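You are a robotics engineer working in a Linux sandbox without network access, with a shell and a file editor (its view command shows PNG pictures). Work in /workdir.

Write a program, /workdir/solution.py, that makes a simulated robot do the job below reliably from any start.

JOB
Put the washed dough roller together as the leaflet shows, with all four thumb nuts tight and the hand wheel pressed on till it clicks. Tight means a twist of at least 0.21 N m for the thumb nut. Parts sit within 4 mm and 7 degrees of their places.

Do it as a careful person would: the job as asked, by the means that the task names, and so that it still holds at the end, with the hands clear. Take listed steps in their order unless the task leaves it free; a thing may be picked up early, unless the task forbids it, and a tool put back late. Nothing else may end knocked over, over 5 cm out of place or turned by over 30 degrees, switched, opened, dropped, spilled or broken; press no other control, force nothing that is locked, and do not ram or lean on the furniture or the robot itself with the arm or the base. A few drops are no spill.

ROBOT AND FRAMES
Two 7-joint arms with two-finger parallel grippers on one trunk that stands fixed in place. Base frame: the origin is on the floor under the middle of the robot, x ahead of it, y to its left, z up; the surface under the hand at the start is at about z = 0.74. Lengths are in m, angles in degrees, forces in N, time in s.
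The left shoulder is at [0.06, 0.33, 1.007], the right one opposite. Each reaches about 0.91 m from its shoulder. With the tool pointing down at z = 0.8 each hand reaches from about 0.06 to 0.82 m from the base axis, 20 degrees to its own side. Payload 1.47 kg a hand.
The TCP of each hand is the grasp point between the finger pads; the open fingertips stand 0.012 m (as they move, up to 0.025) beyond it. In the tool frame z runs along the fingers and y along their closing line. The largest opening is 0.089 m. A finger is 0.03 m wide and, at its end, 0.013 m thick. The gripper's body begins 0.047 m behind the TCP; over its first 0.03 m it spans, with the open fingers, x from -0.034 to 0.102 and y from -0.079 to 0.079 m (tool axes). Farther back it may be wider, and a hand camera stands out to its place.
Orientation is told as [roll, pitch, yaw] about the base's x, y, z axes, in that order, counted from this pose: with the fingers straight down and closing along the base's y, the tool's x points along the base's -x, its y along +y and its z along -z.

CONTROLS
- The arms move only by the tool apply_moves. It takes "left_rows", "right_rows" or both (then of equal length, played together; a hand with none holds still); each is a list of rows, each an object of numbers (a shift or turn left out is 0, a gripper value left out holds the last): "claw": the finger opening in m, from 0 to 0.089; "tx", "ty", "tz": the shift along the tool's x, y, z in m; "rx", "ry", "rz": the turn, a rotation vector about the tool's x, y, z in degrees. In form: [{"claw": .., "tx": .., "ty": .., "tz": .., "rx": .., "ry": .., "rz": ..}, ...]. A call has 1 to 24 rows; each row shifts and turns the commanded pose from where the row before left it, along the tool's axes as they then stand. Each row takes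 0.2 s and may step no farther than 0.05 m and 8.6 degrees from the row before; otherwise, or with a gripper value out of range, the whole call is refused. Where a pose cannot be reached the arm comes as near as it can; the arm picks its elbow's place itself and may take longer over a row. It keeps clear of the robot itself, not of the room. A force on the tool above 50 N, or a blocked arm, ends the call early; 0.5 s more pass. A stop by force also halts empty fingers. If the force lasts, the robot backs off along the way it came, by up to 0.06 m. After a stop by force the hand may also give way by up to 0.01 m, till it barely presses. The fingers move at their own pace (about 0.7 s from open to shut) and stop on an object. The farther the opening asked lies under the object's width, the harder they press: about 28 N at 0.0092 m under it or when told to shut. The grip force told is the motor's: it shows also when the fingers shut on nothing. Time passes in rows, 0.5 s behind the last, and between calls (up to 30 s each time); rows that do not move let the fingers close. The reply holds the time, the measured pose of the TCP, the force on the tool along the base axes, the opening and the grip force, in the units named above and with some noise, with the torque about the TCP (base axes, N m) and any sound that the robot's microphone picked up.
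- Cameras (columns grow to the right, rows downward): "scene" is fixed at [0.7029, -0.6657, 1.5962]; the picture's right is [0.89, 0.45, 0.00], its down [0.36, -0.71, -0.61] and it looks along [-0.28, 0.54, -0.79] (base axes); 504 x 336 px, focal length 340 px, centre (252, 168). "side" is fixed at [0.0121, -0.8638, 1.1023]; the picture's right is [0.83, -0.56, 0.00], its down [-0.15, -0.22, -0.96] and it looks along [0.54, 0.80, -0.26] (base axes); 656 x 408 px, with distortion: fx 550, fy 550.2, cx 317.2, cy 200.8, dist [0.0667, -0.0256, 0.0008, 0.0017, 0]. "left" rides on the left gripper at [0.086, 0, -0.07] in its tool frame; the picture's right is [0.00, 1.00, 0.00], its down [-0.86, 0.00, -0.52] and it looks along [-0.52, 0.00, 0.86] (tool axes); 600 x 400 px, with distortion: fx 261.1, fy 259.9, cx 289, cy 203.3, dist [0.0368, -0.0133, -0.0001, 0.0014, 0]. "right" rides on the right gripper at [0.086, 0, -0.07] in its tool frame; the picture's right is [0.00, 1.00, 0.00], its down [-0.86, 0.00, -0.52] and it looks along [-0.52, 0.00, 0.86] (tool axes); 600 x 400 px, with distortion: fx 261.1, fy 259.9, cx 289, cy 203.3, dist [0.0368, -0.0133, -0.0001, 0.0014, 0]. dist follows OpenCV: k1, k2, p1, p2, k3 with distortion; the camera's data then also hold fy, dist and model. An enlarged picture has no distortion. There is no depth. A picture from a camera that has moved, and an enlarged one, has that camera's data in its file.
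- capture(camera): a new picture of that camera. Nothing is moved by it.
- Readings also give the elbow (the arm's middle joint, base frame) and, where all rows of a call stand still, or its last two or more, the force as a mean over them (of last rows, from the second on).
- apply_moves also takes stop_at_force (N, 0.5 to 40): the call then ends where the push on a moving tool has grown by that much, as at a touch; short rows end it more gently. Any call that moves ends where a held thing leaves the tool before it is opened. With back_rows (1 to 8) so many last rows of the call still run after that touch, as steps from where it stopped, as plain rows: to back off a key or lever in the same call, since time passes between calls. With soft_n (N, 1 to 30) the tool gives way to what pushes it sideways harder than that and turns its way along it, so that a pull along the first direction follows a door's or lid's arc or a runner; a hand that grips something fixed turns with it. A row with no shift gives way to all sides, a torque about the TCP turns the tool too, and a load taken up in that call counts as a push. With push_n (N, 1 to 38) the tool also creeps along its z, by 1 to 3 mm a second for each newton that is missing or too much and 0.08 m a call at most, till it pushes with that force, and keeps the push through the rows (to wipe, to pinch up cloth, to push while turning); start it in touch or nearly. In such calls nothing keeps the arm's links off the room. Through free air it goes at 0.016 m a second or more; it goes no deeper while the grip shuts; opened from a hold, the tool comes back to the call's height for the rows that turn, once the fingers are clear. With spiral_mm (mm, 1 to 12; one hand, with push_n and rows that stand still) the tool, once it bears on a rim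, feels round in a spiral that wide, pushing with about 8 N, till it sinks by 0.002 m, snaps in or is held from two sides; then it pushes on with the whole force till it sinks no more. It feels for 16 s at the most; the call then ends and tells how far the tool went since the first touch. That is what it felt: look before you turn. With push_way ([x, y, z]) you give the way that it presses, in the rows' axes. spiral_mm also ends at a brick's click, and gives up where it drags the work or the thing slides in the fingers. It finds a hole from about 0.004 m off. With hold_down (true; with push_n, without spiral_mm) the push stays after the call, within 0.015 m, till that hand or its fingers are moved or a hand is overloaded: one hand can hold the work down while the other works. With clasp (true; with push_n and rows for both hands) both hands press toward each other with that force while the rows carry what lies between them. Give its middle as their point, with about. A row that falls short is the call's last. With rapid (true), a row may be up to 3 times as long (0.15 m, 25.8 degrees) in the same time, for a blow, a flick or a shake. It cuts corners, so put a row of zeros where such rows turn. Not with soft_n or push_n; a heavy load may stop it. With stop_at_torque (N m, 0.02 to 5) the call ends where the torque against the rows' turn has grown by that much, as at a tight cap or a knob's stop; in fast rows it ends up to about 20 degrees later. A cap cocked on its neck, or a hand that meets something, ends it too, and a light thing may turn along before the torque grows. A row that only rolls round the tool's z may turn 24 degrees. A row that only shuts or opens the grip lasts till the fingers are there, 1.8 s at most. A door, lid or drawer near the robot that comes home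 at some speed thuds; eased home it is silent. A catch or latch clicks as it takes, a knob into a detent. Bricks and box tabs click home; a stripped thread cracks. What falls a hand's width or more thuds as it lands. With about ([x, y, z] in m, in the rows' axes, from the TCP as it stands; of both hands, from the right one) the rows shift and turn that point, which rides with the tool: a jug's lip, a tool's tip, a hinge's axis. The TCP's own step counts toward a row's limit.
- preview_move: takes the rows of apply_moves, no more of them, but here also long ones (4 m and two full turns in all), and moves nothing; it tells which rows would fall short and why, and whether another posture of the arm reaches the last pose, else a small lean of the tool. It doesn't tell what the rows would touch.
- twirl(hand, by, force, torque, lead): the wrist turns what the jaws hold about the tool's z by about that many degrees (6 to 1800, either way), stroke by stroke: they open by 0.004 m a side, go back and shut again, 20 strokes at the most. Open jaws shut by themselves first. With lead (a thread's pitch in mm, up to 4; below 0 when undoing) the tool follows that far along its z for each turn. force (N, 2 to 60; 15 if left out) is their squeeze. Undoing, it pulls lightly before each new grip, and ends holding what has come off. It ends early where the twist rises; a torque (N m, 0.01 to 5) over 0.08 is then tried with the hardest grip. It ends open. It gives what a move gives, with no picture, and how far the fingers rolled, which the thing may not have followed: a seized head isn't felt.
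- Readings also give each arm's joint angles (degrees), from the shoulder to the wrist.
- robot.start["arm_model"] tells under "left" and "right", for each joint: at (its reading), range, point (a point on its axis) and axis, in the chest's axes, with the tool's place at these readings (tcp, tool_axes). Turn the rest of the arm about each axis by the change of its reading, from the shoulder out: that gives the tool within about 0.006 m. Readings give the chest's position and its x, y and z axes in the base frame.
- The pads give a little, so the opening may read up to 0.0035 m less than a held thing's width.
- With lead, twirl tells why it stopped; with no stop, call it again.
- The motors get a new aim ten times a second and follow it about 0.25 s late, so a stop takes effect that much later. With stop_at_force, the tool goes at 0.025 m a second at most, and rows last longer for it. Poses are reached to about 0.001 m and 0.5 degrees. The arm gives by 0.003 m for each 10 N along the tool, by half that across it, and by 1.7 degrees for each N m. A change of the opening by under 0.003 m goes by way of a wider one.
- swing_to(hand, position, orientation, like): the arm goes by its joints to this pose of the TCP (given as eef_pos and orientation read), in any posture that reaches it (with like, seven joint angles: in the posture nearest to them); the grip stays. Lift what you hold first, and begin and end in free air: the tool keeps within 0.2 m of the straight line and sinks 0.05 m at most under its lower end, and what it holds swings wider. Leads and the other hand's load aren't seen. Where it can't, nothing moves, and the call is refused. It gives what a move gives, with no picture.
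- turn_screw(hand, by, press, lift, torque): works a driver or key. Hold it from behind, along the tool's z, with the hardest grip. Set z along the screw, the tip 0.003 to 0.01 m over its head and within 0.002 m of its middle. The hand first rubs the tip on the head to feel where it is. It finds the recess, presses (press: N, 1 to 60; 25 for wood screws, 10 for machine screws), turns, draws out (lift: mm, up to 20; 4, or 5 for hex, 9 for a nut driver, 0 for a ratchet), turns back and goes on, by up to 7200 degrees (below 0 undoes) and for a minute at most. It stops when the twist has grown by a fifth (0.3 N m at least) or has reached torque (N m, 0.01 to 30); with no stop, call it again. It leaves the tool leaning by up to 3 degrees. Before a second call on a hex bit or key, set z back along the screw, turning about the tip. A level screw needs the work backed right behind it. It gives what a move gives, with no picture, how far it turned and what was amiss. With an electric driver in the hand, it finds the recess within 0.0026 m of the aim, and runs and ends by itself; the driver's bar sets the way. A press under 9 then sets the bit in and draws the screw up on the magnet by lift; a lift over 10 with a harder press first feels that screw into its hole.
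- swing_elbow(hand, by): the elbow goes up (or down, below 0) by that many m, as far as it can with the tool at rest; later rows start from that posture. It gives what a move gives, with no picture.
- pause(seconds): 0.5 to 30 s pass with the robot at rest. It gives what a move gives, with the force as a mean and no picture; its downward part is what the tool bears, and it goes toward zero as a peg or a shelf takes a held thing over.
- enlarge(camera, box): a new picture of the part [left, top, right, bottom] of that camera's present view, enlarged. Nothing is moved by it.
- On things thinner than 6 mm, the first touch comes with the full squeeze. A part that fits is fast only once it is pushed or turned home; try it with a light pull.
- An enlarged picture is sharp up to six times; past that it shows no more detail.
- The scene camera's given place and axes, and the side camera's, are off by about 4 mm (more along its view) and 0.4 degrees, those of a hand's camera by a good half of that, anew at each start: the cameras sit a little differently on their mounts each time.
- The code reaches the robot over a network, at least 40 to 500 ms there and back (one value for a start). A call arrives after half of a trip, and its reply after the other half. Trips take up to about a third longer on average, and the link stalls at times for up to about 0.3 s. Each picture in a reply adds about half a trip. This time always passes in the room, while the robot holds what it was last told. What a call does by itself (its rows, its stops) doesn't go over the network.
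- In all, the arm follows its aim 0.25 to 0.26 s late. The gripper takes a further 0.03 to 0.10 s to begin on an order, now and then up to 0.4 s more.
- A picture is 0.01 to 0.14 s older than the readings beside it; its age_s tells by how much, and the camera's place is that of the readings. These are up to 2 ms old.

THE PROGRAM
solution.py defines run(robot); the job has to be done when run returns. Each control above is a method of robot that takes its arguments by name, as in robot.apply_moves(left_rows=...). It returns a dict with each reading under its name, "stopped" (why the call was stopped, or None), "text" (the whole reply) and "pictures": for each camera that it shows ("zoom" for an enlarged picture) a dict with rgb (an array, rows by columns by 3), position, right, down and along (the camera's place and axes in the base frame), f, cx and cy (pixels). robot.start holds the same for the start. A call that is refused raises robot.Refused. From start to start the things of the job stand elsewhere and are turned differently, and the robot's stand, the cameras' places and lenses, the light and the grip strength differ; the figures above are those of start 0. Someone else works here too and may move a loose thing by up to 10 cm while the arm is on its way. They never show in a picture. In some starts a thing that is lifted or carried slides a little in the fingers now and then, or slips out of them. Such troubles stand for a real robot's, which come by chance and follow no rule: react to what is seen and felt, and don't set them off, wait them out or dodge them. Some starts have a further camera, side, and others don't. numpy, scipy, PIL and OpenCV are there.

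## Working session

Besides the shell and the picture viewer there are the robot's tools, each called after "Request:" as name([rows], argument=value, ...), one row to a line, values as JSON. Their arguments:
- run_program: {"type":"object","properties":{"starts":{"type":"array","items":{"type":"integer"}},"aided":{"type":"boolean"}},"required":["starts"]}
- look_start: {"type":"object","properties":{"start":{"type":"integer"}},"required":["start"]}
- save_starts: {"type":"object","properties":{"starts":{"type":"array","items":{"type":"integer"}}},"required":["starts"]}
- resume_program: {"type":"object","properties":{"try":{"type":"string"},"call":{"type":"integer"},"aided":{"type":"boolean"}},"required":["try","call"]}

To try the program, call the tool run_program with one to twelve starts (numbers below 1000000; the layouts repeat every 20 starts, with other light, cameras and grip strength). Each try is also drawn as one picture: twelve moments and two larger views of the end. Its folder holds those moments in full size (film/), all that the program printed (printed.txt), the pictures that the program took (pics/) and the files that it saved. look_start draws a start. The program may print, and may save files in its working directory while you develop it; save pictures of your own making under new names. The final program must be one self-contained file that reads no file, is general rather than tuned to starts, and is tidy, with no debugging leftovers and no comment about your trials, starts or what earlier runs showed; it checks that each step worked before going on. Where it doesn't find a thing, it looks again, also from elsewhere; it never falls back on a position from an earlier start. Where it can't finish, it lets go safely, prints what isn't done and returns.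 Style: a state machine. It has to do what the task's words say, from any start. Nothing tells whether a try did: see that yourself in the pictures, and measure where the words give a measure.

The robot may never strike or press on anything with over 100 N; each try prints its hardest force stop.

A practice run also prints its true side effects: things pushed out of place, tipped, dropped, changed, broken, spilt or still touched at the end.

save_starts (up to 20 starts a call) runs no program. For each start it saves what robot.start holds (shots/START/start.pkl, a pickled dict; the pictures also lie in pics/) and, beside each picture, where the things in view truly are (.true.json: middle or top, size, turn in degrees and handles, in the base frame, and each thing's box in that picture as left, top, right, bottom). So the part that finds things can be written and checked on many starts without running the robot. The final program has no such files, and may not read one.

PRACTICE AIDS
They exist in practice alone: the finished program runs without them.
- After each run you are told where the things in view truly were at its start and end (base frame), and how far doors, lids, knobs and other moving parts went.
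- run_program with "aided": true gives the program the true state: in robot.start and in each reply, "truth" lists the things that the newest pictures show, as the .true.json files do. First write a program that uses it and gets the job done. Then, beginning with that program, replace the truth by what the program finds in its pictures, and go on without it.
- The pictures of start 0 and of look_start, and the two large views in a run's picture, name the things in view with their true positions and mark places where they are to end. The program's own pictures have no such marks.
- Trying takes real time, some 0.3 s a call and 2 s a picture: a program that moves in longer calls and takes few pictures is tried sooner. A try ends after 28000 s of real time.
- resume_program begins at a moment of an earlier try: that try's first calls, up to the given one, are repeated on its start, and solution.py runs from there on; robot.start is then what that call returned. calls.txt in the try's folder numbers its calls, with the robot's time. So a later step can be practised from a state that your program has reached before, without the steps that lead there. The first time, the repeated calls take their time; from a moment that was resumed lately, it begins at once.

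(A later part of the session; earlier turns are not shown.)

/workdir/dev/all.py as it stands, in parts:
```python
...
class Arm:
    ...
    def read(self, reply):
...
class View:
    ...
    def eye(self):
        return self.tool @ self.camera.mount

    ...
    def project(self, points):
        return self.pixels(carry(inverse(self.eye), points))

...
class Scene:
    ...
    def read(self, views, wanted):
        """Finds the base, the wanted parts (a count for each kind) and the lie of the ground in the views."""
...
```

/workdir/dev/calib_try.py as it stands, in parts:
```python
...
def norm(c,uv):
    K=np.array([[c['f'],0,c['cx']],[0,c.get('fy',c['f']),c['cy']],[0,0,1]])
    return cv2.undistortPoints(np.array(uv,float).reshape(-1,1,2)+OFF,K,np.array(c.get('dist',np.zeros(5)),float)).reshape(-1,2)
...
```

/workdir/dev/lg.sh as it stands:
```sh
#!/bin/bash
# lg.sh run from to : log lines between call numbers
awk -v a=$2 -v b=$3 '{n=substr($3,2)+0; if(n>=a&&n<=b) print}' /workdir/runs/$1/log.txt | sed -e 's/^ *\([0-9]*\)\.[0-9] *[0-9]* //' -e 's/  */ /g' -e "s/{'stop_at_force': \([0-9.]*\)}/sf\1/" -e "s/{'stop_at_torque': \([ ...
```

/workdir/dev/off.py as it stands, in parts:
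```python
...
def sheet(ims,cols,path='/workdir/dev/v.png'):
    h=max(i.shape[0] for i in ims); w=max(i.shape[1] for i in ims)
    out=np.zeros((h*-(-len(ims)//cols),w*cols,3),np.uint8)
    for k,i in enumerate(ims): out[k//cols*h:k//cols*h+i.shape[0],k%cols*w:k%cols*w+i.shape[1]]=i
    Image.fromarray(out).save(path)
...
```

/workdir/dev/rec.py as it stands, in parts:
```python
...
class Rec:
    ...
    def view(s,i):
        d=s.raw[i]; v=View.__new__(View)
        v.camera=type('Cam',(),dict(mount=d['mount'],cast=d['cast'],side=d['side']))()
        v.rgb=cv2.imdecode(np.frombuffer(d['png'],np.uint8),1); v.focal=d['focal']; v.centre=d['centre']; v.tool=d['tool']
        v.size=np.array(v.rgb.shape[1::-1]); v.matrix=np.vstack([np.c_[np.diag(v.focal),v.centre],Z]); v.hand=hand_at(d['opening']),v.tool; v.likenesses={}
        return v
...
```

Request:
run_program(starts=[40,44,30,37,38,39])

```text
start 40: the program ran to its end; ended at 1095 s after 381 calls; force stops 0; side effects: none; picture: runs/023_start40/film.png
truly, at the start (base frame, m): roller base middle [0.379, -0.058, 0.821], turned 95.0 degrees; steel roller middle [0.381, 0.25, 0.769], turned -180.0 degrees; wooden roller middle [0.456, 0.26, 0.769], turned -180.0 degrees; side frame middle [0.56, -0.24, 0.81], turned -90.0 degrees; gap block middle [0.469, -0.375, 0.765], turned -102.0 degrees; top block middle [0.732, -0.353, 0.753], turned -149.0 degrees; top bar middle [0.615, 0.335, 0.761], turned -180.0 degrees; feed table middle [0.734, 0.276, 0.753], turned 73.0 degrees; side frame middle [0.56, -0.31, 0.81], turned -90.0 degrees; gap block middle [0.518, -0.172, 0.756], turned 53.0 degrees; top block middle [0.424, -0.296, 0.762], turned 27.0 degrees; top bar middle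 [0.615, 0.185, 0.761], turned -180.0 degrees; feed table middle [0.537, 0.288, 0.762], turned -99.0 degrees; hand wheel middle [0.561, -0.412, 0.775], turned 178.0 degrees; thumb nut middle [0.69, -0.294, 0.747], turned -169.0 degrees; thumb nut middle [0.575, -0.117, 0.747], turned -59.0 degrees
truly, at the end (base frame, m): roller base middle [0.379, -0.058, 0.821], turned 95.0 degrees; steel roller middle [0.381, 0.25, 0.769], turned -180.0 degrees; wooden roller middle [0.456, 0.26, 0.769], turned -180.0 degrees; side frame middle [0.641, -0.28, 0.802], turned -99.0 degrees; gap block middle [0.469, -0.375, 0.765], turned -102.0 degrees; top block middle [0.732, -0.353, 0.753], turned -149.0 degrees; top bar middle [0.615, 0.335, 0.761], turned -180.0 degrees; feed table middle [0.734, 0.276, 0.753], turned 73.0 degrees; side frame middle [0.56, -0.325, 0.811], turned -90.0 degrees; gap block middle [0.518, -0.172, 0.756], turned 53.0 degrees; top block middle [0.424, -0.296, 0.762], turned 27.0 degrees; top bar middle [0.615, 0.185, 0.761], turned -180.0 degrees; feed table middle [0.537, 0.288, 0.762], turned -99.0 degrees; hand wheel middle [0.561, -0.412, 0.775], turned 178.0 degrees; thumb nut middle [0.69, -0.294, 0.747], turned -169.0 degrees; thumb nut middle [0.575, -0.117, 0.747], turned -59.0 degrees
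Trouble in trying to bring it before its seat: the side frame has left the fingers
Trouble in trying to choose the next part and look at it closely: no side frame is to be seen
Trouble in trying to choose the next part and look at it closely: no side frame is to be seen
Trouble in trying to choose the next part and look at it closely: no side frame is to be seen
Trouble in trying to choose the next part and look at it closely: no side frame is to be seen
Trouble in trying to choose the next part and look at it closely: no side frame is to be seen
Trouble in trying to choose the next part and look at it closely: no side frame is to be seen
Trouble in trying to choose the next part and look at it closely: no side frame is to be seen
Trouble in trying to choose the next part and look at it closely: no side frame is to be seen
Not done: 2 x side frame
Not done: 1 x steel roller
Not done: 2 x gap block
Not done: 2 x feed table
Not done: 1 x wooden roller
Not done: 2 x top block
Not done: 2 x top bar
Not done: 4 x thumb nut
Not done: 1 x hand wheel
sim 1095 s, real 2475 s, cpu 780 s, 381 calls, 308 MB

start 44: the program ran to its end; ended at 1097 s after 384 calls; force stops 0; side effects: none; picture: runs/023_start44/film.png
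truly, at the start (base frame, m): roller base middle [0.408, 0.004, 0.821], turned -86.0 degrees; steel roller middle [0.333, 0.282, 0.769], turned -173.0 degrees; wooden roller middle [0.406, 0.301, 0.769], turned -173.0 degrees; side frame middle [0.51, -0.19, 0.81], turned -90.0 degrees; gap block middle [0.532, -0.111, 0.754], turned 78.0 degrees; top block middle [0.426, -0.242, 0.762], turned -143.0 degrees; top bar middle [0.555, 0.394, 0.761], turned -173.0 degrees; feed table middle [0.708, 0.349, 0.753], turned 44.0 degrees; side frame middle [0.51, -0.26, 0.81], turned -90.0 degrees; gap block middle [0.521, -0.032, 0.756], turned -13.0 degrees; top block middle [0.421, -0.165, 0.762], turned 32.0 degrees; top bar middle [0.573, 0.245, 0.761], turned -173.0 degrees; feed table middle [0.494, 0.23, 0.762], turned -83.0 degrees; hand wheel middle [0.511, -0.362, 0.775], turned 178.0 degrees; thumb nut middle [0.29, 0.056, 0.747], turned 119.0 degrees; thumb nut middle [0.589, -0.392, 0.751], turned -56.0 degrees
truly, at the end (base frame, m): roller base middle [0.408, 0.004, 0.821], turned -86.0 degrees; steel roller middle [0.333, 0.282, 0.769], turned -173.0 degrees; wooden roller middle [0.406, 0.301, 0.769], turned -173.0 degrees; side frame middle [0.592, -0.233, 0.802], turned -102.0 degrees; gap block middle [0.532, -0.111, 0.754], turned 78.0 degrees; top block middle [0.426, -0.242, 0.762], turned -143.0 degrees; top bar middle [0.555, 0.394, 0.761], turned -173.0 degrees; feed table middle [0.708, 0.349, 0.753], turned 44.0 degrees; side frame middle [0.51, -0.276, 0.811], turned -90.0 degrees; gap block middle [0.521, -0.032, 0.756], turned -13.0 degrees; top block middle [0.421, -0.165, 0.762], turned 32.0 degrees; top bar middle [0.573, 0.245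, 0.761], turned -173.0 degrees; feed table middle [0.494, 0.23, 0.762], turned -83.0 degrees; hand wheel middle [0.511, -0.362, 0.775], turned 178.0 degrees; thumb nut middle [0.29, 0.056, 0.747], turned 119.0 degrees; thumb nut middle [0.589, -0.392, 0.751], turned -55.0 degrees
Trouble in trying to bring it before its seat: the side frame has left the fingers
Trouble in trying to choose the next part and look at it closely: no side frame is to be seen
Trouble in trying to choose the next part and look at it closely: no side frame is to be seen
Trouble in trying to choose the next part and look at it closely: no side frame is to be seen
Trouble in trying to choose the next part and look at it closely: no side frame is to be seen
Trouble in trying to choose the next part and look at it closely: no side frame is to be seen
Trouble in trying to choose the next part and look at it closely: no side frame is to be seen
Trouble in trying to choose the next part and look at it closely: no side frame is to be seen
Trouble in trying to choose the next part and look at it closely: no side frame is to be seen
Not done: 2 x side frame
Not done: 1 x steel roller
Not done: 2 x gap block
Not done: 2 x feed table
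Not done: 1 x wooden roller
Not done: 2 x top block
Not done: 2 x top bar
Not done: 4 x thumb nut
Not done: 1 x hand wheel
sim 1097 s, real 2695 s, cpu 851 s, 384 calls, 313 MB

start 30: the program ran to its end; ended at 1111 s after 432 calls; force stops 0; side effects: none; picture: runs/023_start30/film.png
truly, at the start (base frame, m): roller base middle [0.576, -0.01, 0.821], turned -91.0 degrees; steel roller middle [0.482, 0.302, 0.769], turned -175.0 degrees; wooden roller middle [0.556, 0.319, 0.769], turned -175.0 degrees; side frame middle [0.66, -0.19, 0.81], turned -90.0 degrees; gap block middle [0.77, -0.053, 0.756], turned -115.0 degrees; top block middle [0.671, -0.417, 0.762], turned 76.0 degrees; top bar middle [0.708, 0.407, 0.761], turned -175.0 degrees; feed table middle [0.606, 0.474, 0.762], turned -177.0 degrees; side frame middle [0.66, -0.26, 0.81], turned -90.0 degrees; gap block middle [0.572, -0.46, 0.754], turned 111.0 degrees; top block middle [0.563, -0.188, 0.762], turned -55.0 degrees; top bar middle [0.721, 0.258, 0.761], turned -175.0 degrees; feed table middle [0.642, 0.245, 0.762], turned -85.0 degrees; hand wheel middle [0.661, -0.362, 0.775], turned 178.0 degrees; thumb nut middle [0.441, -0.197, 0.749], turned -155.0 degrees; thumb nut middle [0.471, -0.394, 0.756], turned -104.0 degrees
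truly, at the end (base frame, m): roller base middle [0.576, -0.01, 0.821], turned -91.0 degrees; steel roller middle [0.482, 0.302, 0.769], turned -175.0 degrees; wooden roller middle [0.556, 0.319, 0.769], turned -175.0 degrees; side frame middle [0.654, -0.144, 0.763], turned -49.0 degrees; gap block middle [0.77, -0.053, 0.756], turned -115.0 degrees; top block middle [0.671, -0.419, 0.762], turned 75.0 degrees; top bar middle [0.708, 0.407, 0.761], turned -175.0 degrees; feed table middle [0.606, 0.474, 0.762], turned -177.0 degrees; side frame middle [0.574, -0.095, 0.815], turned -91.0 degrees; gap block middle [0.572, -0.46, 0.754], turned 111.0 degrees; top block middle [0.455, 0.016, 0.753], turned -45.0 degrees; top bar middle [0.721, 0.258, 0.761], turned -175.0 degrees; feed table middle [0.642, 0.245, 0.762], turned -85.0 degrees; hand wheel middle [0.661, -0.364, 0.775], turned 178.0 degrees; thumb nut middle [0.441, -0.197, 0.749], turned -155.0 degrees; thumb nut middle [0.471, -0.394, 0.756], turned -104.0 degrees
Trouble in trying to bring it before its seat: the side frame has left the fingers
Trouble in trying to slide it in: the side frame does not go in
Trouble in trying to move a neighbour out of the part's way: there is no way to bring the side frame to its seat
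Trouble in trying to move a neighbour out of the part's way: there is no way to bring the side frame to its seat
Trouble in trying to move a neighbour out of the part's way: there is no way to bring the side frame to its seat
Trouble in trying to move a neighbour out of the part's way: there is no way to bring the side frame to its seat
Not done: 1 x side frame
Not done: 1 x steel roller
Not done: 2 x gap block
Not done: 2 x feed table
Not done: 1 x wooden roller
Not done: 2 x top block
Not done: 2 x top bar
Not done: 4 x thumb nut
Not done: 1 x hand wheel
sim 1111 s, real 2151 s, cpu 366 s, 432 calls, 302 MB

start 37: the program ran to its end; ended at 1109 s after 380 calls; force stops 0; side effects: none; picture: runs/023_start37/film.png
truly, at the start (base frame, m): roller base middle [0.465, 0.037, 0.821], turned -76.0 degrees; steel roller middle [0.432, 0.358, 0.769], turned -173.0 degrees; wooden roller middle [0.505, 0.377, 0.769], turned -173.0 degrees; side frame middle [0.61, -0.14, 0.81], turned -90.0 degrees; gap block middle [0.658, -0.037, 0.756], turned -88.0 degrees; top block middle [0.477, -0.218, 0.762], turned -166.0 degrees; top bar middle [0.654, 0.471, 0.761], turned -173.0 degrees; feed table middle [0.574, 0.467, 0.762], turned -83.0 degrees; side frame middle [0.61, -0.21, 0.81], turned -90.0 degrees; gap block middle [0.606, 0.034, 0.756], turned -47.0 degrees; top block middle [0.411, -0.32, 0.762], turned -57.0 degrees; top bar middle [0.672, 0.322, 0.761], turned -173.0 degrees; feed table middle [0.593, 0.306, 0.762], turned -83.0 degrees; hand wheel middle [0.611, -0.312, 0.775], turned 178.0 degrees; thumb nut middle [0.445, -0.384, 0.749], turned -136.0 degrees; thumb nut middle [0.551, -0.406, 0.747], turned 141.0 degrees
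truly, at the end (base frame, m): roller base middle [0.465, 0.037, 0.821], turned -76.0 degrees; steel roller middle [0.432, 0.358, 0.769], turned -173.0 degrees; wooden roller middle [0.505, 0.377, 0.769], turned -173.0 degrees; side frame middle [0.624, -0.182, 0.807], turned -93.0 degrees; gap block middle [0.658, -0.037, 0.756], turned -88.0 degrees; top block middle [0.477, -0.218, 0.762], turned -166.0 degrees; top bar middle [0.654, 0.471, 0.761], turned -173.0 degrees; feed table middle [0.574, 0.467, 0.762], turned -83.0 degrees; side frame middle [0.61, -0.225, 0.811], turned -90.0 degrees; gap block middle [0.606, 0.034, 0.756], turned -47.0 degrees; top block middle [0.411, -0.32, 0.762], turned -57.0 degrees; top bar middle [0.672, 0.322, 0.761], turned -173.0 degrees; feed table middle [0.593, 0.306, 0.762], turned -83.0 degrees; hand wheel middle [0.611, -0.312, 0.775], turned 178.0 degrees; thumb nut middle [0.445, -0.384, 0.749], turned -136.0 degrees; thumb nut middle [0.551, -0.406, 0.747], turned 141.0 degrees
Trouble in trying to bring it before its seat: the side frame has left the fingers
Trouble in trying to choose the next part and look at it closely: no side frame is to be seen
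Trouble in trying to choose the next part and look at it closely: no side frame is to be seen
Trouble in trying to choose the next part and look at it closely: no side frame is to be seen
Trouble in trying to choose the next part and look at it closely: no side frame is to be seen
Trouble in trying to choose the next part and look at it closely: no side frame is to be seen
Trouble in trying to choose the next part and look at it closely: no side frame is to be seen
Trouble in trying to choose the next part and look at it closely: no side frame is to be seen
Trouble in trying to choose the next part and look at it closely: no side frame is to be seen
Not done: 2 x side frame
Not done: 1 x steel roller
Not done: 2 x gap block
Not done: 2 x feed table
Not done: 1 x wooden roller
Not done: 2 x top block
Not done: 2 x top bar
Not done: 4 x thumb nut
Not done: 1 x hand wheel
sim 1109 s, real 2586 s, cpu 771 s, 380 calls, 298 MB

start 38: the program ran to its end; ended at 1109 s after 373 calls; force stops 0; side effects: none; picture: runs/023_start38/film.png
truly, at the start (base frame, m): roller base middle [0.427, 0.085, 0.821], turned -91.0 degrees; steel roller middle [0.331, 0.4, 0.769], turned -180.0 degrees; wooden roller middle [0.406, 0.41, 0.769], turned -180.0 degrees; side frame middle [0.504, -0.089, 0.81], turned -90.0 degrees; gap block middle [0.277, 0.188, 0.756], turned 48.0 degrees; top block middle [0.31, -0.135, 0.762], turned 54.0 degrees; top bar middle [0.565, 0.485, 0.761], turned -180.0 degrees; feed table middle [0.485, 0.491, 0.762], turned -90.0 degrees; side frame middle [0.504, -0.159, 0.81], turned -90.0 degrees; gap block middle [0.299, 0.134, 0.756], turned -75.0 degrees; top block middle [0.428, -0.366, 0.753], turned 37.0 degrees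; top bar middle [0.565, 0.335, 0.761], turned -180.0 degrees; feed table middle [0.566, 0.055, 0.753], turned 82.0 degrees; hand wheel middle [0.504, -0.261, 0.775], turned 177.0 degrees; thumb nut middle [0.372, -0.364, 0.747], turned -108.0 degrees; thumb nut middle [0.603, -0.061, 0.747], turned 17.0 degrees
truly, at the end (base frame, m): roller base middle [0.427, 0.085, 0.821], turned -91.0 degrees; steel roller middle [0.331, 0.4, 0.769], turned -180.0 degrees; wooden roller middle [0.406, 0.41, 0.769], turned -180.0 degrees; side frame middle [0.581, -0.129, 0.803], turned -105.0 degrees; gap block middle [0.277, 0.188, 0.756], turned 48.0 degrees; top block middle [0.31, -0.135, 0.762], turned 54.0 degrees; top bar middle [0.565, 0.485, 0.761], turned -180.0 degrees; feed table middle [0.485, 0.491, 0.762], turned -90.0 degrees; side frame middle [0.504, -0.175, 0.811], turned -90.0 degrees; gap block middle [0.299, 0.134, 0.756], turned -75.0 degrees; top block middle [0.428, -0.366, 0.753], turned 37.0 degrees; top bar middle [0.565, 0.335, 0.761], turned -180.0 degrees; feed table middle [0.566, 0.055, 0.753], turned 82.0 degrees; hand wheel middle [0.504, -0.261, 0.775], turned 177.0 degrees; thumb nut middle [0.372, -0.364, 0.747], turned -108.0 degrees; thumb nut middle [0.603, -0.061, 0.747], turned 17.0 degrees
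Trouble in trying to bring it before its seat: the side frame has left the fingers
Trouble in trying to choose the next part and look at it closely: no side frame is to be seen
Trouble in trying to choose the next part and look at it closely: no side frame is to be seen
Trouble in trying to choose the next part and look at it closely: no side frame is to be seen
Trouble in trying to choose the next part and look at it closely: no side frame is to be seen
Trouble in trying to choose the next part and look at it closely: no side frame is to be seen
Trouble in trying to choose the next part and look at it closely: no side frame is to be seen
Trouble in trying to choose the next part and look at it closely: no side frame is to be seen
Trouble in trying to choose the next part and look at it closely: no side frame is to be seen
Not done: 2 x side frame
Not done: 1 x steel roller
Not done: 2 x gap block
Not done: 2 x feed table
Not done: 1 x wooden roller
Not done: 2 x top block
Not done: 2 x top bar
Not done: 4 x thumb nut
Not done: 1 x hand wheel
sim 1109 s, real 2699 s, cpu 844 s, 373 calls, 315 MB

start 39: the program ran to its end; ended at 763 s after 299 calls; force stops 0; side effects: none; picture: runs/023_start39/film.png
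truly, at the start (base frame, m): roller base middle [0.431, 0.146, 0.821], turned 87.0 degrees; steel roller middle [0.282, 0.471, 0.769], turned 178.0 degrees; wooden roller middle [0.357, 0.478, 0.769], turned 178.0 degrees; side frame middle [0.46, -0.04, 0.81], turned -90.0 degrees; gap block middle [0.34, -0.076, 0.765], turned -24.0 degrees; top block middle [0.546, -0.25, 0.754], turned -66.0 degrees; top bar middle [0.519, 0.546, 0.761], turned 178.0 degrees; feed table middle [0.44, 0.556, 0.762], turned -92.0 degrees; side frame middle [0.46, -0.11, 0.81], turned -90.0 degrees; gap block middle [0.309, -0.018, 0.765], turned -4.0 degrees; top block middle [0.23, -0.058, 0.754], turned 52.0 degrees; top bar middle [0.513, 0.397, 0.761], turned 178.0 degrees; feed table middle [0.433, 0.394, 0.762], turned -92.0 degrees; hand wheel middle [0.461, -0.212, 0.775], turned 178.0 degrees; thumb nut middle [0.443, -0.283, 0.752], turned -110.0 degrees; thumb nut middle [0.387, -0.268, 0.756], turned 1.0 degrees
truly, at the end (base frame, m): roller base middle [0.431, 0.146, 0.821], turned 87.0 degrees; steel roller middle [0.433, 0.156, 0.794], turned 177.0 degrees; wooden roller middle [0.357, 0.479, 0.769], turned 178.0 degrees; side frame middle [0.436, 0.23, 0.815], turned -93.0 degrees; gap block middle [0.387, 0.019, 0.754], turned 28.0 degrees; top block middle [0.546, -0.25, 0.754], turned -66.0 degrees; top bar middle [0.52, 0.547, 0.761], turned 178.0 degrees; feed table middle [0.44, 0.556, 0.762], turned -92.0 degrees; side frame middle [0.427, 0.06, 0.815], turned -93.0 degrees; gap block middle [0.308, -0.018, 0.765], turned -4.0 degrees; top block middle [0.23, -0.058, 0.754], turned 52.0 degrees; top bar middle [0.513, 0.397, 0.761], turned 178.0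 degrees; feed table middle [0.433, 0.394, 0.762], turned -92.0 degrees; hand wheel middle [0.459, -0.212, 0.775], turned 2.0 degrees; thumb nut middle [0.443, -0.284, 0.751], turned -109.0 degrees; thumb nut middle [0.387, -0.268, 0.756], turned 1.0 degrees
Trouble in trying to bring it before its seat: the side frame has left the fingers
Trouble in trying to bring it before its seat: the steel roller has left the fingers
Trouble in trying to bring it before its seat: the gap block has left the fingers
Trouble in trying to move a neighbour out of the part's way: there is no way to bring the gap block to its seat
Trouble in trying to move a neighbour out of the part's way: there is no way to bring the gap block to its seat
Trouble in trying to move a neighbour out of the part's way: there is no way to bring the gap block to its seat
Trouble in trying to move a neighbour out of the part's way: there is no way to bring the gap block to its seat
Not done: 2 x gap block
Not done: 2 x feed table
Not done: 1 x wooden roller
Not done: 2 x top block
Not done: 2 x top bar
Not done: 4 x thumb nut
Not done: 1 x hand wheel
sim 763 s, real 1328 s, cpu 264 s, 299 calls, 288 MB
```

```bash
cd /workdir && grep -h INJECT runs/023_*/log.txt && python3 - <<'EOF'
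exec(open('/workdir/dev/rec.py').read())
ims=[]
for run,p in (('023_start40',(.6,-.28)),('023_start44',(.55,-.23)),('023_start37',(.62,-.19)),('023_start38',(.54,-.13)),('023_start30',(.65,-.14)),('023_start39',(.387,.019))):
    r=Rec(run); s=[e for e in r.events if e[0]=='survey'][-1]
    vs=[r.view(i) for i in s[2]]; P=np.r_[p,.78]
    def cost(v):
        u=v.project(P[None])[0]; return np.linalg.norm(u-(300,120))+1000*np.linalg.norm(v.eye[:3,3]-P)
    for v in sorted(vs,key=cost)[:2]:
        u=v.project(P[None])[0]; k=1.7
        ims.append(cv2.warpAffine(v.rgb,np.array([[k,0,160-k*u[0]],[0,k,160-k*u[1]]]),(320,320),flags=cv2.INTER_CUBIC))
sheet(ims,4)
EOF
```

```text
  159.1   321 #57 INJECT side frame 0.0 [ 684.7 -189.1 1027.6]
   81.4   167 #31 INJECT side frame 0.0 [ 634.4 -139.3 1024.1]
   91.0   161 #32 INJECT side frame 0.0 [ 529.1  -89.  1031.3]
   89.7   170 #31 INJECT side frame 0.0 [ 484.7  -38.7 1031.3]
  322.2   584 #126 INJECT steel roller 0.25 [314.8 420.1 969.2]
  463.9   787 #191 INJECT gap block 0.5 [379.4 -14.9 957.3]
   85.0   162 #32 INJECT side frame 0.0 [ 583.5 -241.5 1030.6]
   87.6   162 #35 INJECT side frame 0.0 [ 534.9 -191.7 1029.2]
```

View /workdir/dev/v.png

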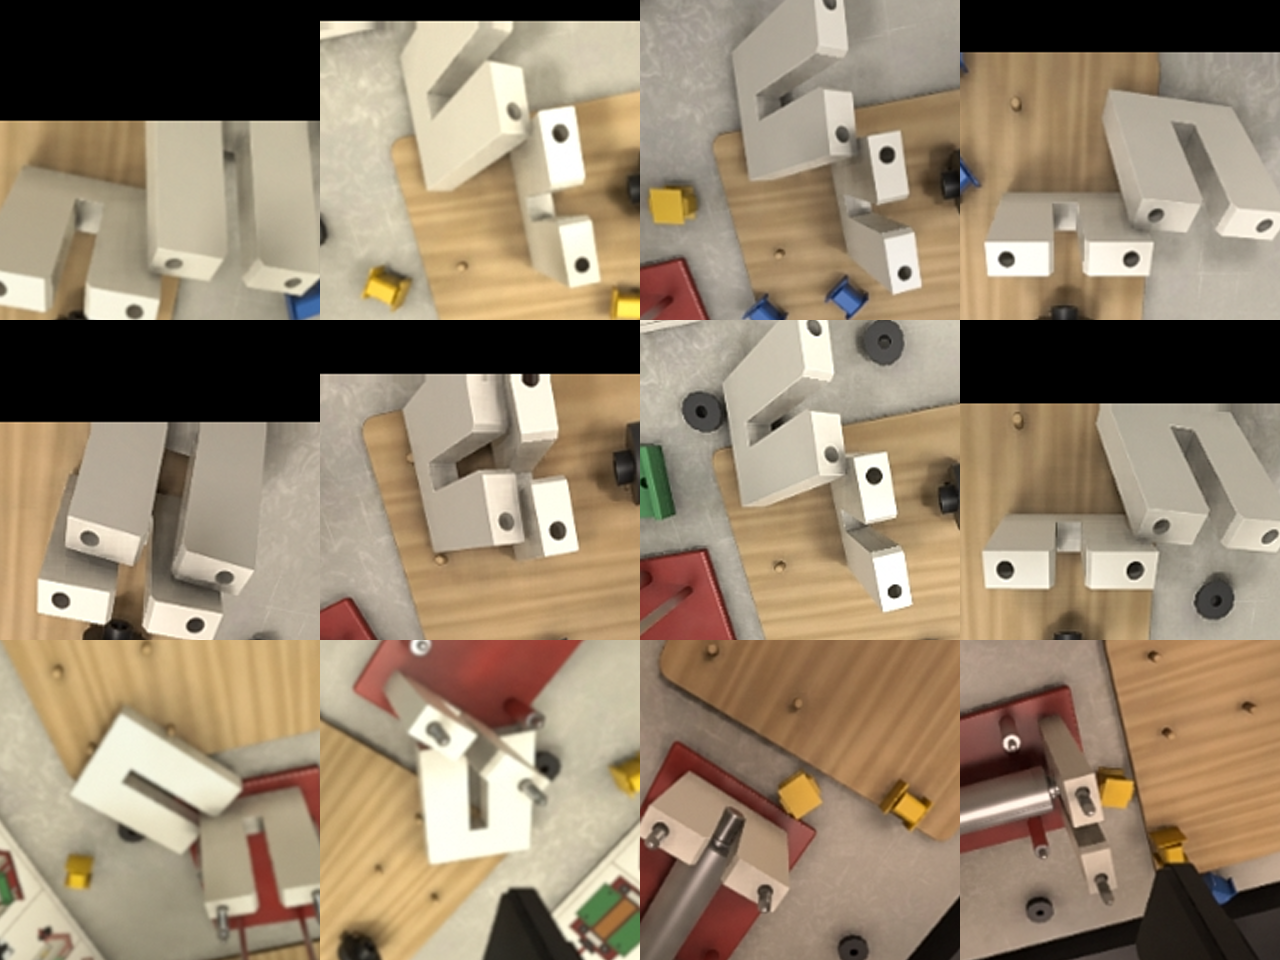

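```bash
cd /workdir && W=170 dev/lg.sh 023_start30 58 260 | grep -v " swing \|fit measure base" | awk 'NR<=6 || /[A-Z]{4}|plan|fit|scene|STOP/' | cut -c1-150 | head -64
```

```text
#58 r 3r p[684.7 -189.2 1027.2] o(-0.1 0.1 -179.8) F[0. -0.1 -0.3] w31.8 heard: thud KEY heard
#59 r 1r p[684.7 -189.2 1027.1] o(-0.1 0.1 -179.8) F[0.1 -0.4 -0.1] w0.0 
#59 TROUBLE carry Dropped('the side frame has left the fingers')
#59 RECOVER side frame
#60 r 3r p[684.5 -189.5 1037.2] o(-0.1 0.1 -179.8) F[-0.5 0. 0.4] w0.0 
#60 SURVEY side frame
#82 fit find_base base v10 sup 0.46 n 1623 d[0.1 -0.2 0. ] r[0. 0. 0.1] 
#82 fit find_base base v10 sup 0.46 n 1622 d[-0. -0. -0.] r[0. 0. -0.] 
#82 scene [('base', [576, -10, 745]), ('side frame', [661, -260, 810]), ('side frame', [653, -142, 763]), ('steel roller', [482, 301, 768]), ('feed ta
#82 CHOOSE side frame
#82 PLAN side frame
#84 plan right cost 0.8 grip p[0. 25. 110.] z[0. 0. -1.] w0.02 open 0.038 pick 0.0 goal [85. 0. 14.] 0.4s
#84 PICK side frame
#87 fit pick side frame v[36] sup 0.58 n 106 d[-0. -0.3 -0.1] r[-0.1 0.2 0.1] 
#87 fit pick side frame v[36] sup 0.58 n 106 d[-0. -0. -0.] r[-0. 0. 0.] 
#91 CARRY side frame
#94 fit measure side frame v[37] sup 0.65 n 150 d[0.4 0.3 0.2] r[0.4 -0.1 -0. ] 
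#94 fit measure side frame v[37] sup 0.66 n 150 d[0.8 0.4 0.7] r[0.6 -0. -0.1] 
#94 fit <genexpr> side frame v[37] sup 0.33 n 145 d[24.3 -0.1 6.5] r[0.1 -7.4 -0.2] 
#94 fit <genexpr> side frame v[37] sup 0.56 n 148 d[38.2 0.1 -8.6] r[0.5 -17.9 -0.1] 
#94 fit <genexpr> side frame v[37] sup 0.28 n 164 d[21.9 1. -5.9] r[0.4 -10.5 -1. ] 
#94 fit <genexpr> side frame v[37] sup 0.40 n 140 d[3. 1.1 -1.3] r[-0. -4.5 -0.5] 
#94 fit <genexpr> side frame v[37] sup 0.35 n 79 d[0.6 0.1 23. ] r[0.2 27. -0.1] 
#94 fit <genexpr> side frame v[37] sup 0.35 n 144 d[26.1 0.2 -6.5] r[0.8 -30.5 -0.1] 
#94 fit <genexpr> side frame v[37] sup 0.68 n 146 d[25.5 0.3 -10. ] r[0.5 -19.9 -0.1] 
#94 fit <genexpr> side frame v[37] sup 0.66 n 150 d[15.7 0.4 0.6] r[0.6 -0. -0.1] 
#94 fit <genexpr> side frame v[37] sup 0.34 n 145 d[11.4 0.4 -4. ] r[0.4 -9. 0.1] 
#94 fit <genexpr> side frame v[37] sup 0.26 n 155 d[-3.9 0.9 6. ] r[0.7 13.8 -0.1] 
#94 fit <genexpr> side frame v[37] sup 0.22 n 127 d[14.5 -0.1 -6.4] r[-0. -0.7 0.1] 
#94 fit <genexpr> side frame v[37] sup 0.67 n 150 d[10.6 0.4 -10. ] r[0.4 -20.1 -0.2] 
#94 fit <genexpr> side frame v[37] sup 0.66 n 150 d[0.8 0.4 0.7] r[0.6 -0. -0.1] 
#94 fit <genexpr> side frame v[37] sup 0.30 n 158 d[-1.9 0.6 6.3] r[0.6 -0.2 0.1] 
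#94 fit <genexpr> side frame v[37] sup 0.24 n 89 d[-14.8 1.2 5.3] r[1.2 6.6 0.1] 
#94 fit <genexpr> side frame v[37] sup 0.28 n 110 d[12.4 -0.5 0.6] r[-0. -3.8 -0.7] 
#94 fit <genexpr> side frame v[37] sup 0.26 n 169 d[1.7 0. -11.5] r[-0.1 -12.5 0.2] 
#94 fit <genexpr> side frame v[37] sup 0.66 n 150 d[-14.2 0.5 0.7] r[0.6 -0. -0.1] 
#94 fit <genexpr> side frame v[37] sup 0.33 n 99 d[-16. -0.3 -0.4] r[-0.1 9.9 -0. ] 
#94 fit <genexpr> side frame v[37] sup 0.36 n 158 d[4.4 -0.2 -12.6] r[-0.1 -0.9 0. ] 
#94 fit <genexpr> side frame v[37] sup 0.29 n 94 d[11.2 0. 1.8] r[-0.1 -11.9 0.2] 
#94 fit <genexpr> side frame v[37] sup 0.29 n 81 d[7.8 0.1 3. ] r[-0.4 -3. 0.5] 
#94 fit <genexpr> side frame v[37] sup 0.24 n 103 d[-7.6 0.1 -3.1] r[0.3 7.2 -0.5] 
#94 fit <genexpr> side frame v[37] sup 0.25 n 185 d[-14.2 -0.2 13.9] r[-0. 9.9 0. ] 
#94 fit <genexpr> side frame v[37] sup 0.20 n 96 d[-6.3 -0.4 -11.3] r[-0.2 -3. 0.1] 
#94 INSERT side frame
#96 r 24r sf5 p[599.8 -94.2 884. ] o(0.5 -0.2 179.6) F[-0.4 -1.1 0.4] w20.0 STOP
#98 r 10r sf7 p[598.8 -95.6 883.9] o(0.5 -0.2 179.6) F[0.1 -0.9 -0.2] w20.0 STOP
#100 r 10r sf10 p[599.6 -95.9 884.2] o(0.4 0. 179.2) F[-0.1 1.6 -0.1] w20.0 STOP
#102 r 10r sf13 p[600.3 -95.6 884.1] o(0.4 -0.1 179.4) F[-1.3 0.3 -0.4] w20.0 STOP
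#104 r 10r sf16 p[599.7 -95.1 884. ] o(0.5 -0.1 179.5) F[0.8 1.1 -0.8] w20.0 STOP
#107 fit measure side frame v[38] sup 0.67 n 159 d[0. 0.1 0.2] r[-0.1 0. -0.1] 
#107 fit measure side frame v[38] sup 0.67 n 159 d[0.1 0.1 0.3] r[-0.1 0. -0.2] 
#107 fit <genexpr> side frame v[38] sup 0.22 n 125 d[5.5 0.8 -3.6] r[-0. -9.1 1.2] 
#107 fit <genexpr> side frame v[38] sup 0.57 n 150 d[38. -0.1 -9.7] r[-0.1 -18.5 -0.1] 
#107 fit <genexpr> side frame v[38] sup 0.25 n 153 d[15.3 -0.5 -13.3] r[-0.5 -18.1 0.3] 
#107 fit <genexpr> side frame v[38] sup 0.30 n 138 d[6.2 0.1 2.6] r[-0.2 3. -0.3] 
#107 fit <genexpr> side frame v[38] sup 0.32 n 83 d[-1. 0. 23.2] r[-0.3 23.6 -0.4] 
#107 fit <genexpr> side frame v[38] sup 0.15 n 131 d[8. 0. -2.8] r[-0.3 -20.1 0.5] 
#107 fit <genexpr> side frame v[38] sup 0.67 n 146 d[25. -0.1 -10. ] r[-0.2 -19.9 0. ] 
#107 fit <genexpr> side frame v[38] sup 0.67 n 159 d[15. 0. 0.2] r[-0.1 0. -0.2] 
#107 fit <genexpr> side frame v[38] sup 0.33 n 150 d[9.3 0.3 -2.8] r[-0.1 -2. -0.5] 
#107 fit <genexpr> side frame v[38] sup 0.29 n 151 d[-5.2 0.1 4.1] r[0.2 14.4 -0. ] 
#107 fit <genexpr> side frame v[38] sup 0.22 n 133 d[8.8 0.3 -1.2] r[0.3 6.5 0.1] 
#107 fit <genexpr> side frame v[38] sup 0.68 n 159 d[10. -0. -10.2] r[-0.2 -19.9 0.1] 
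#107 fit <genexpr> side frame v[38] sup 0.67 n 159 d[0.1 0.1 0.3] r[-0.1 0. -0.2] 
```

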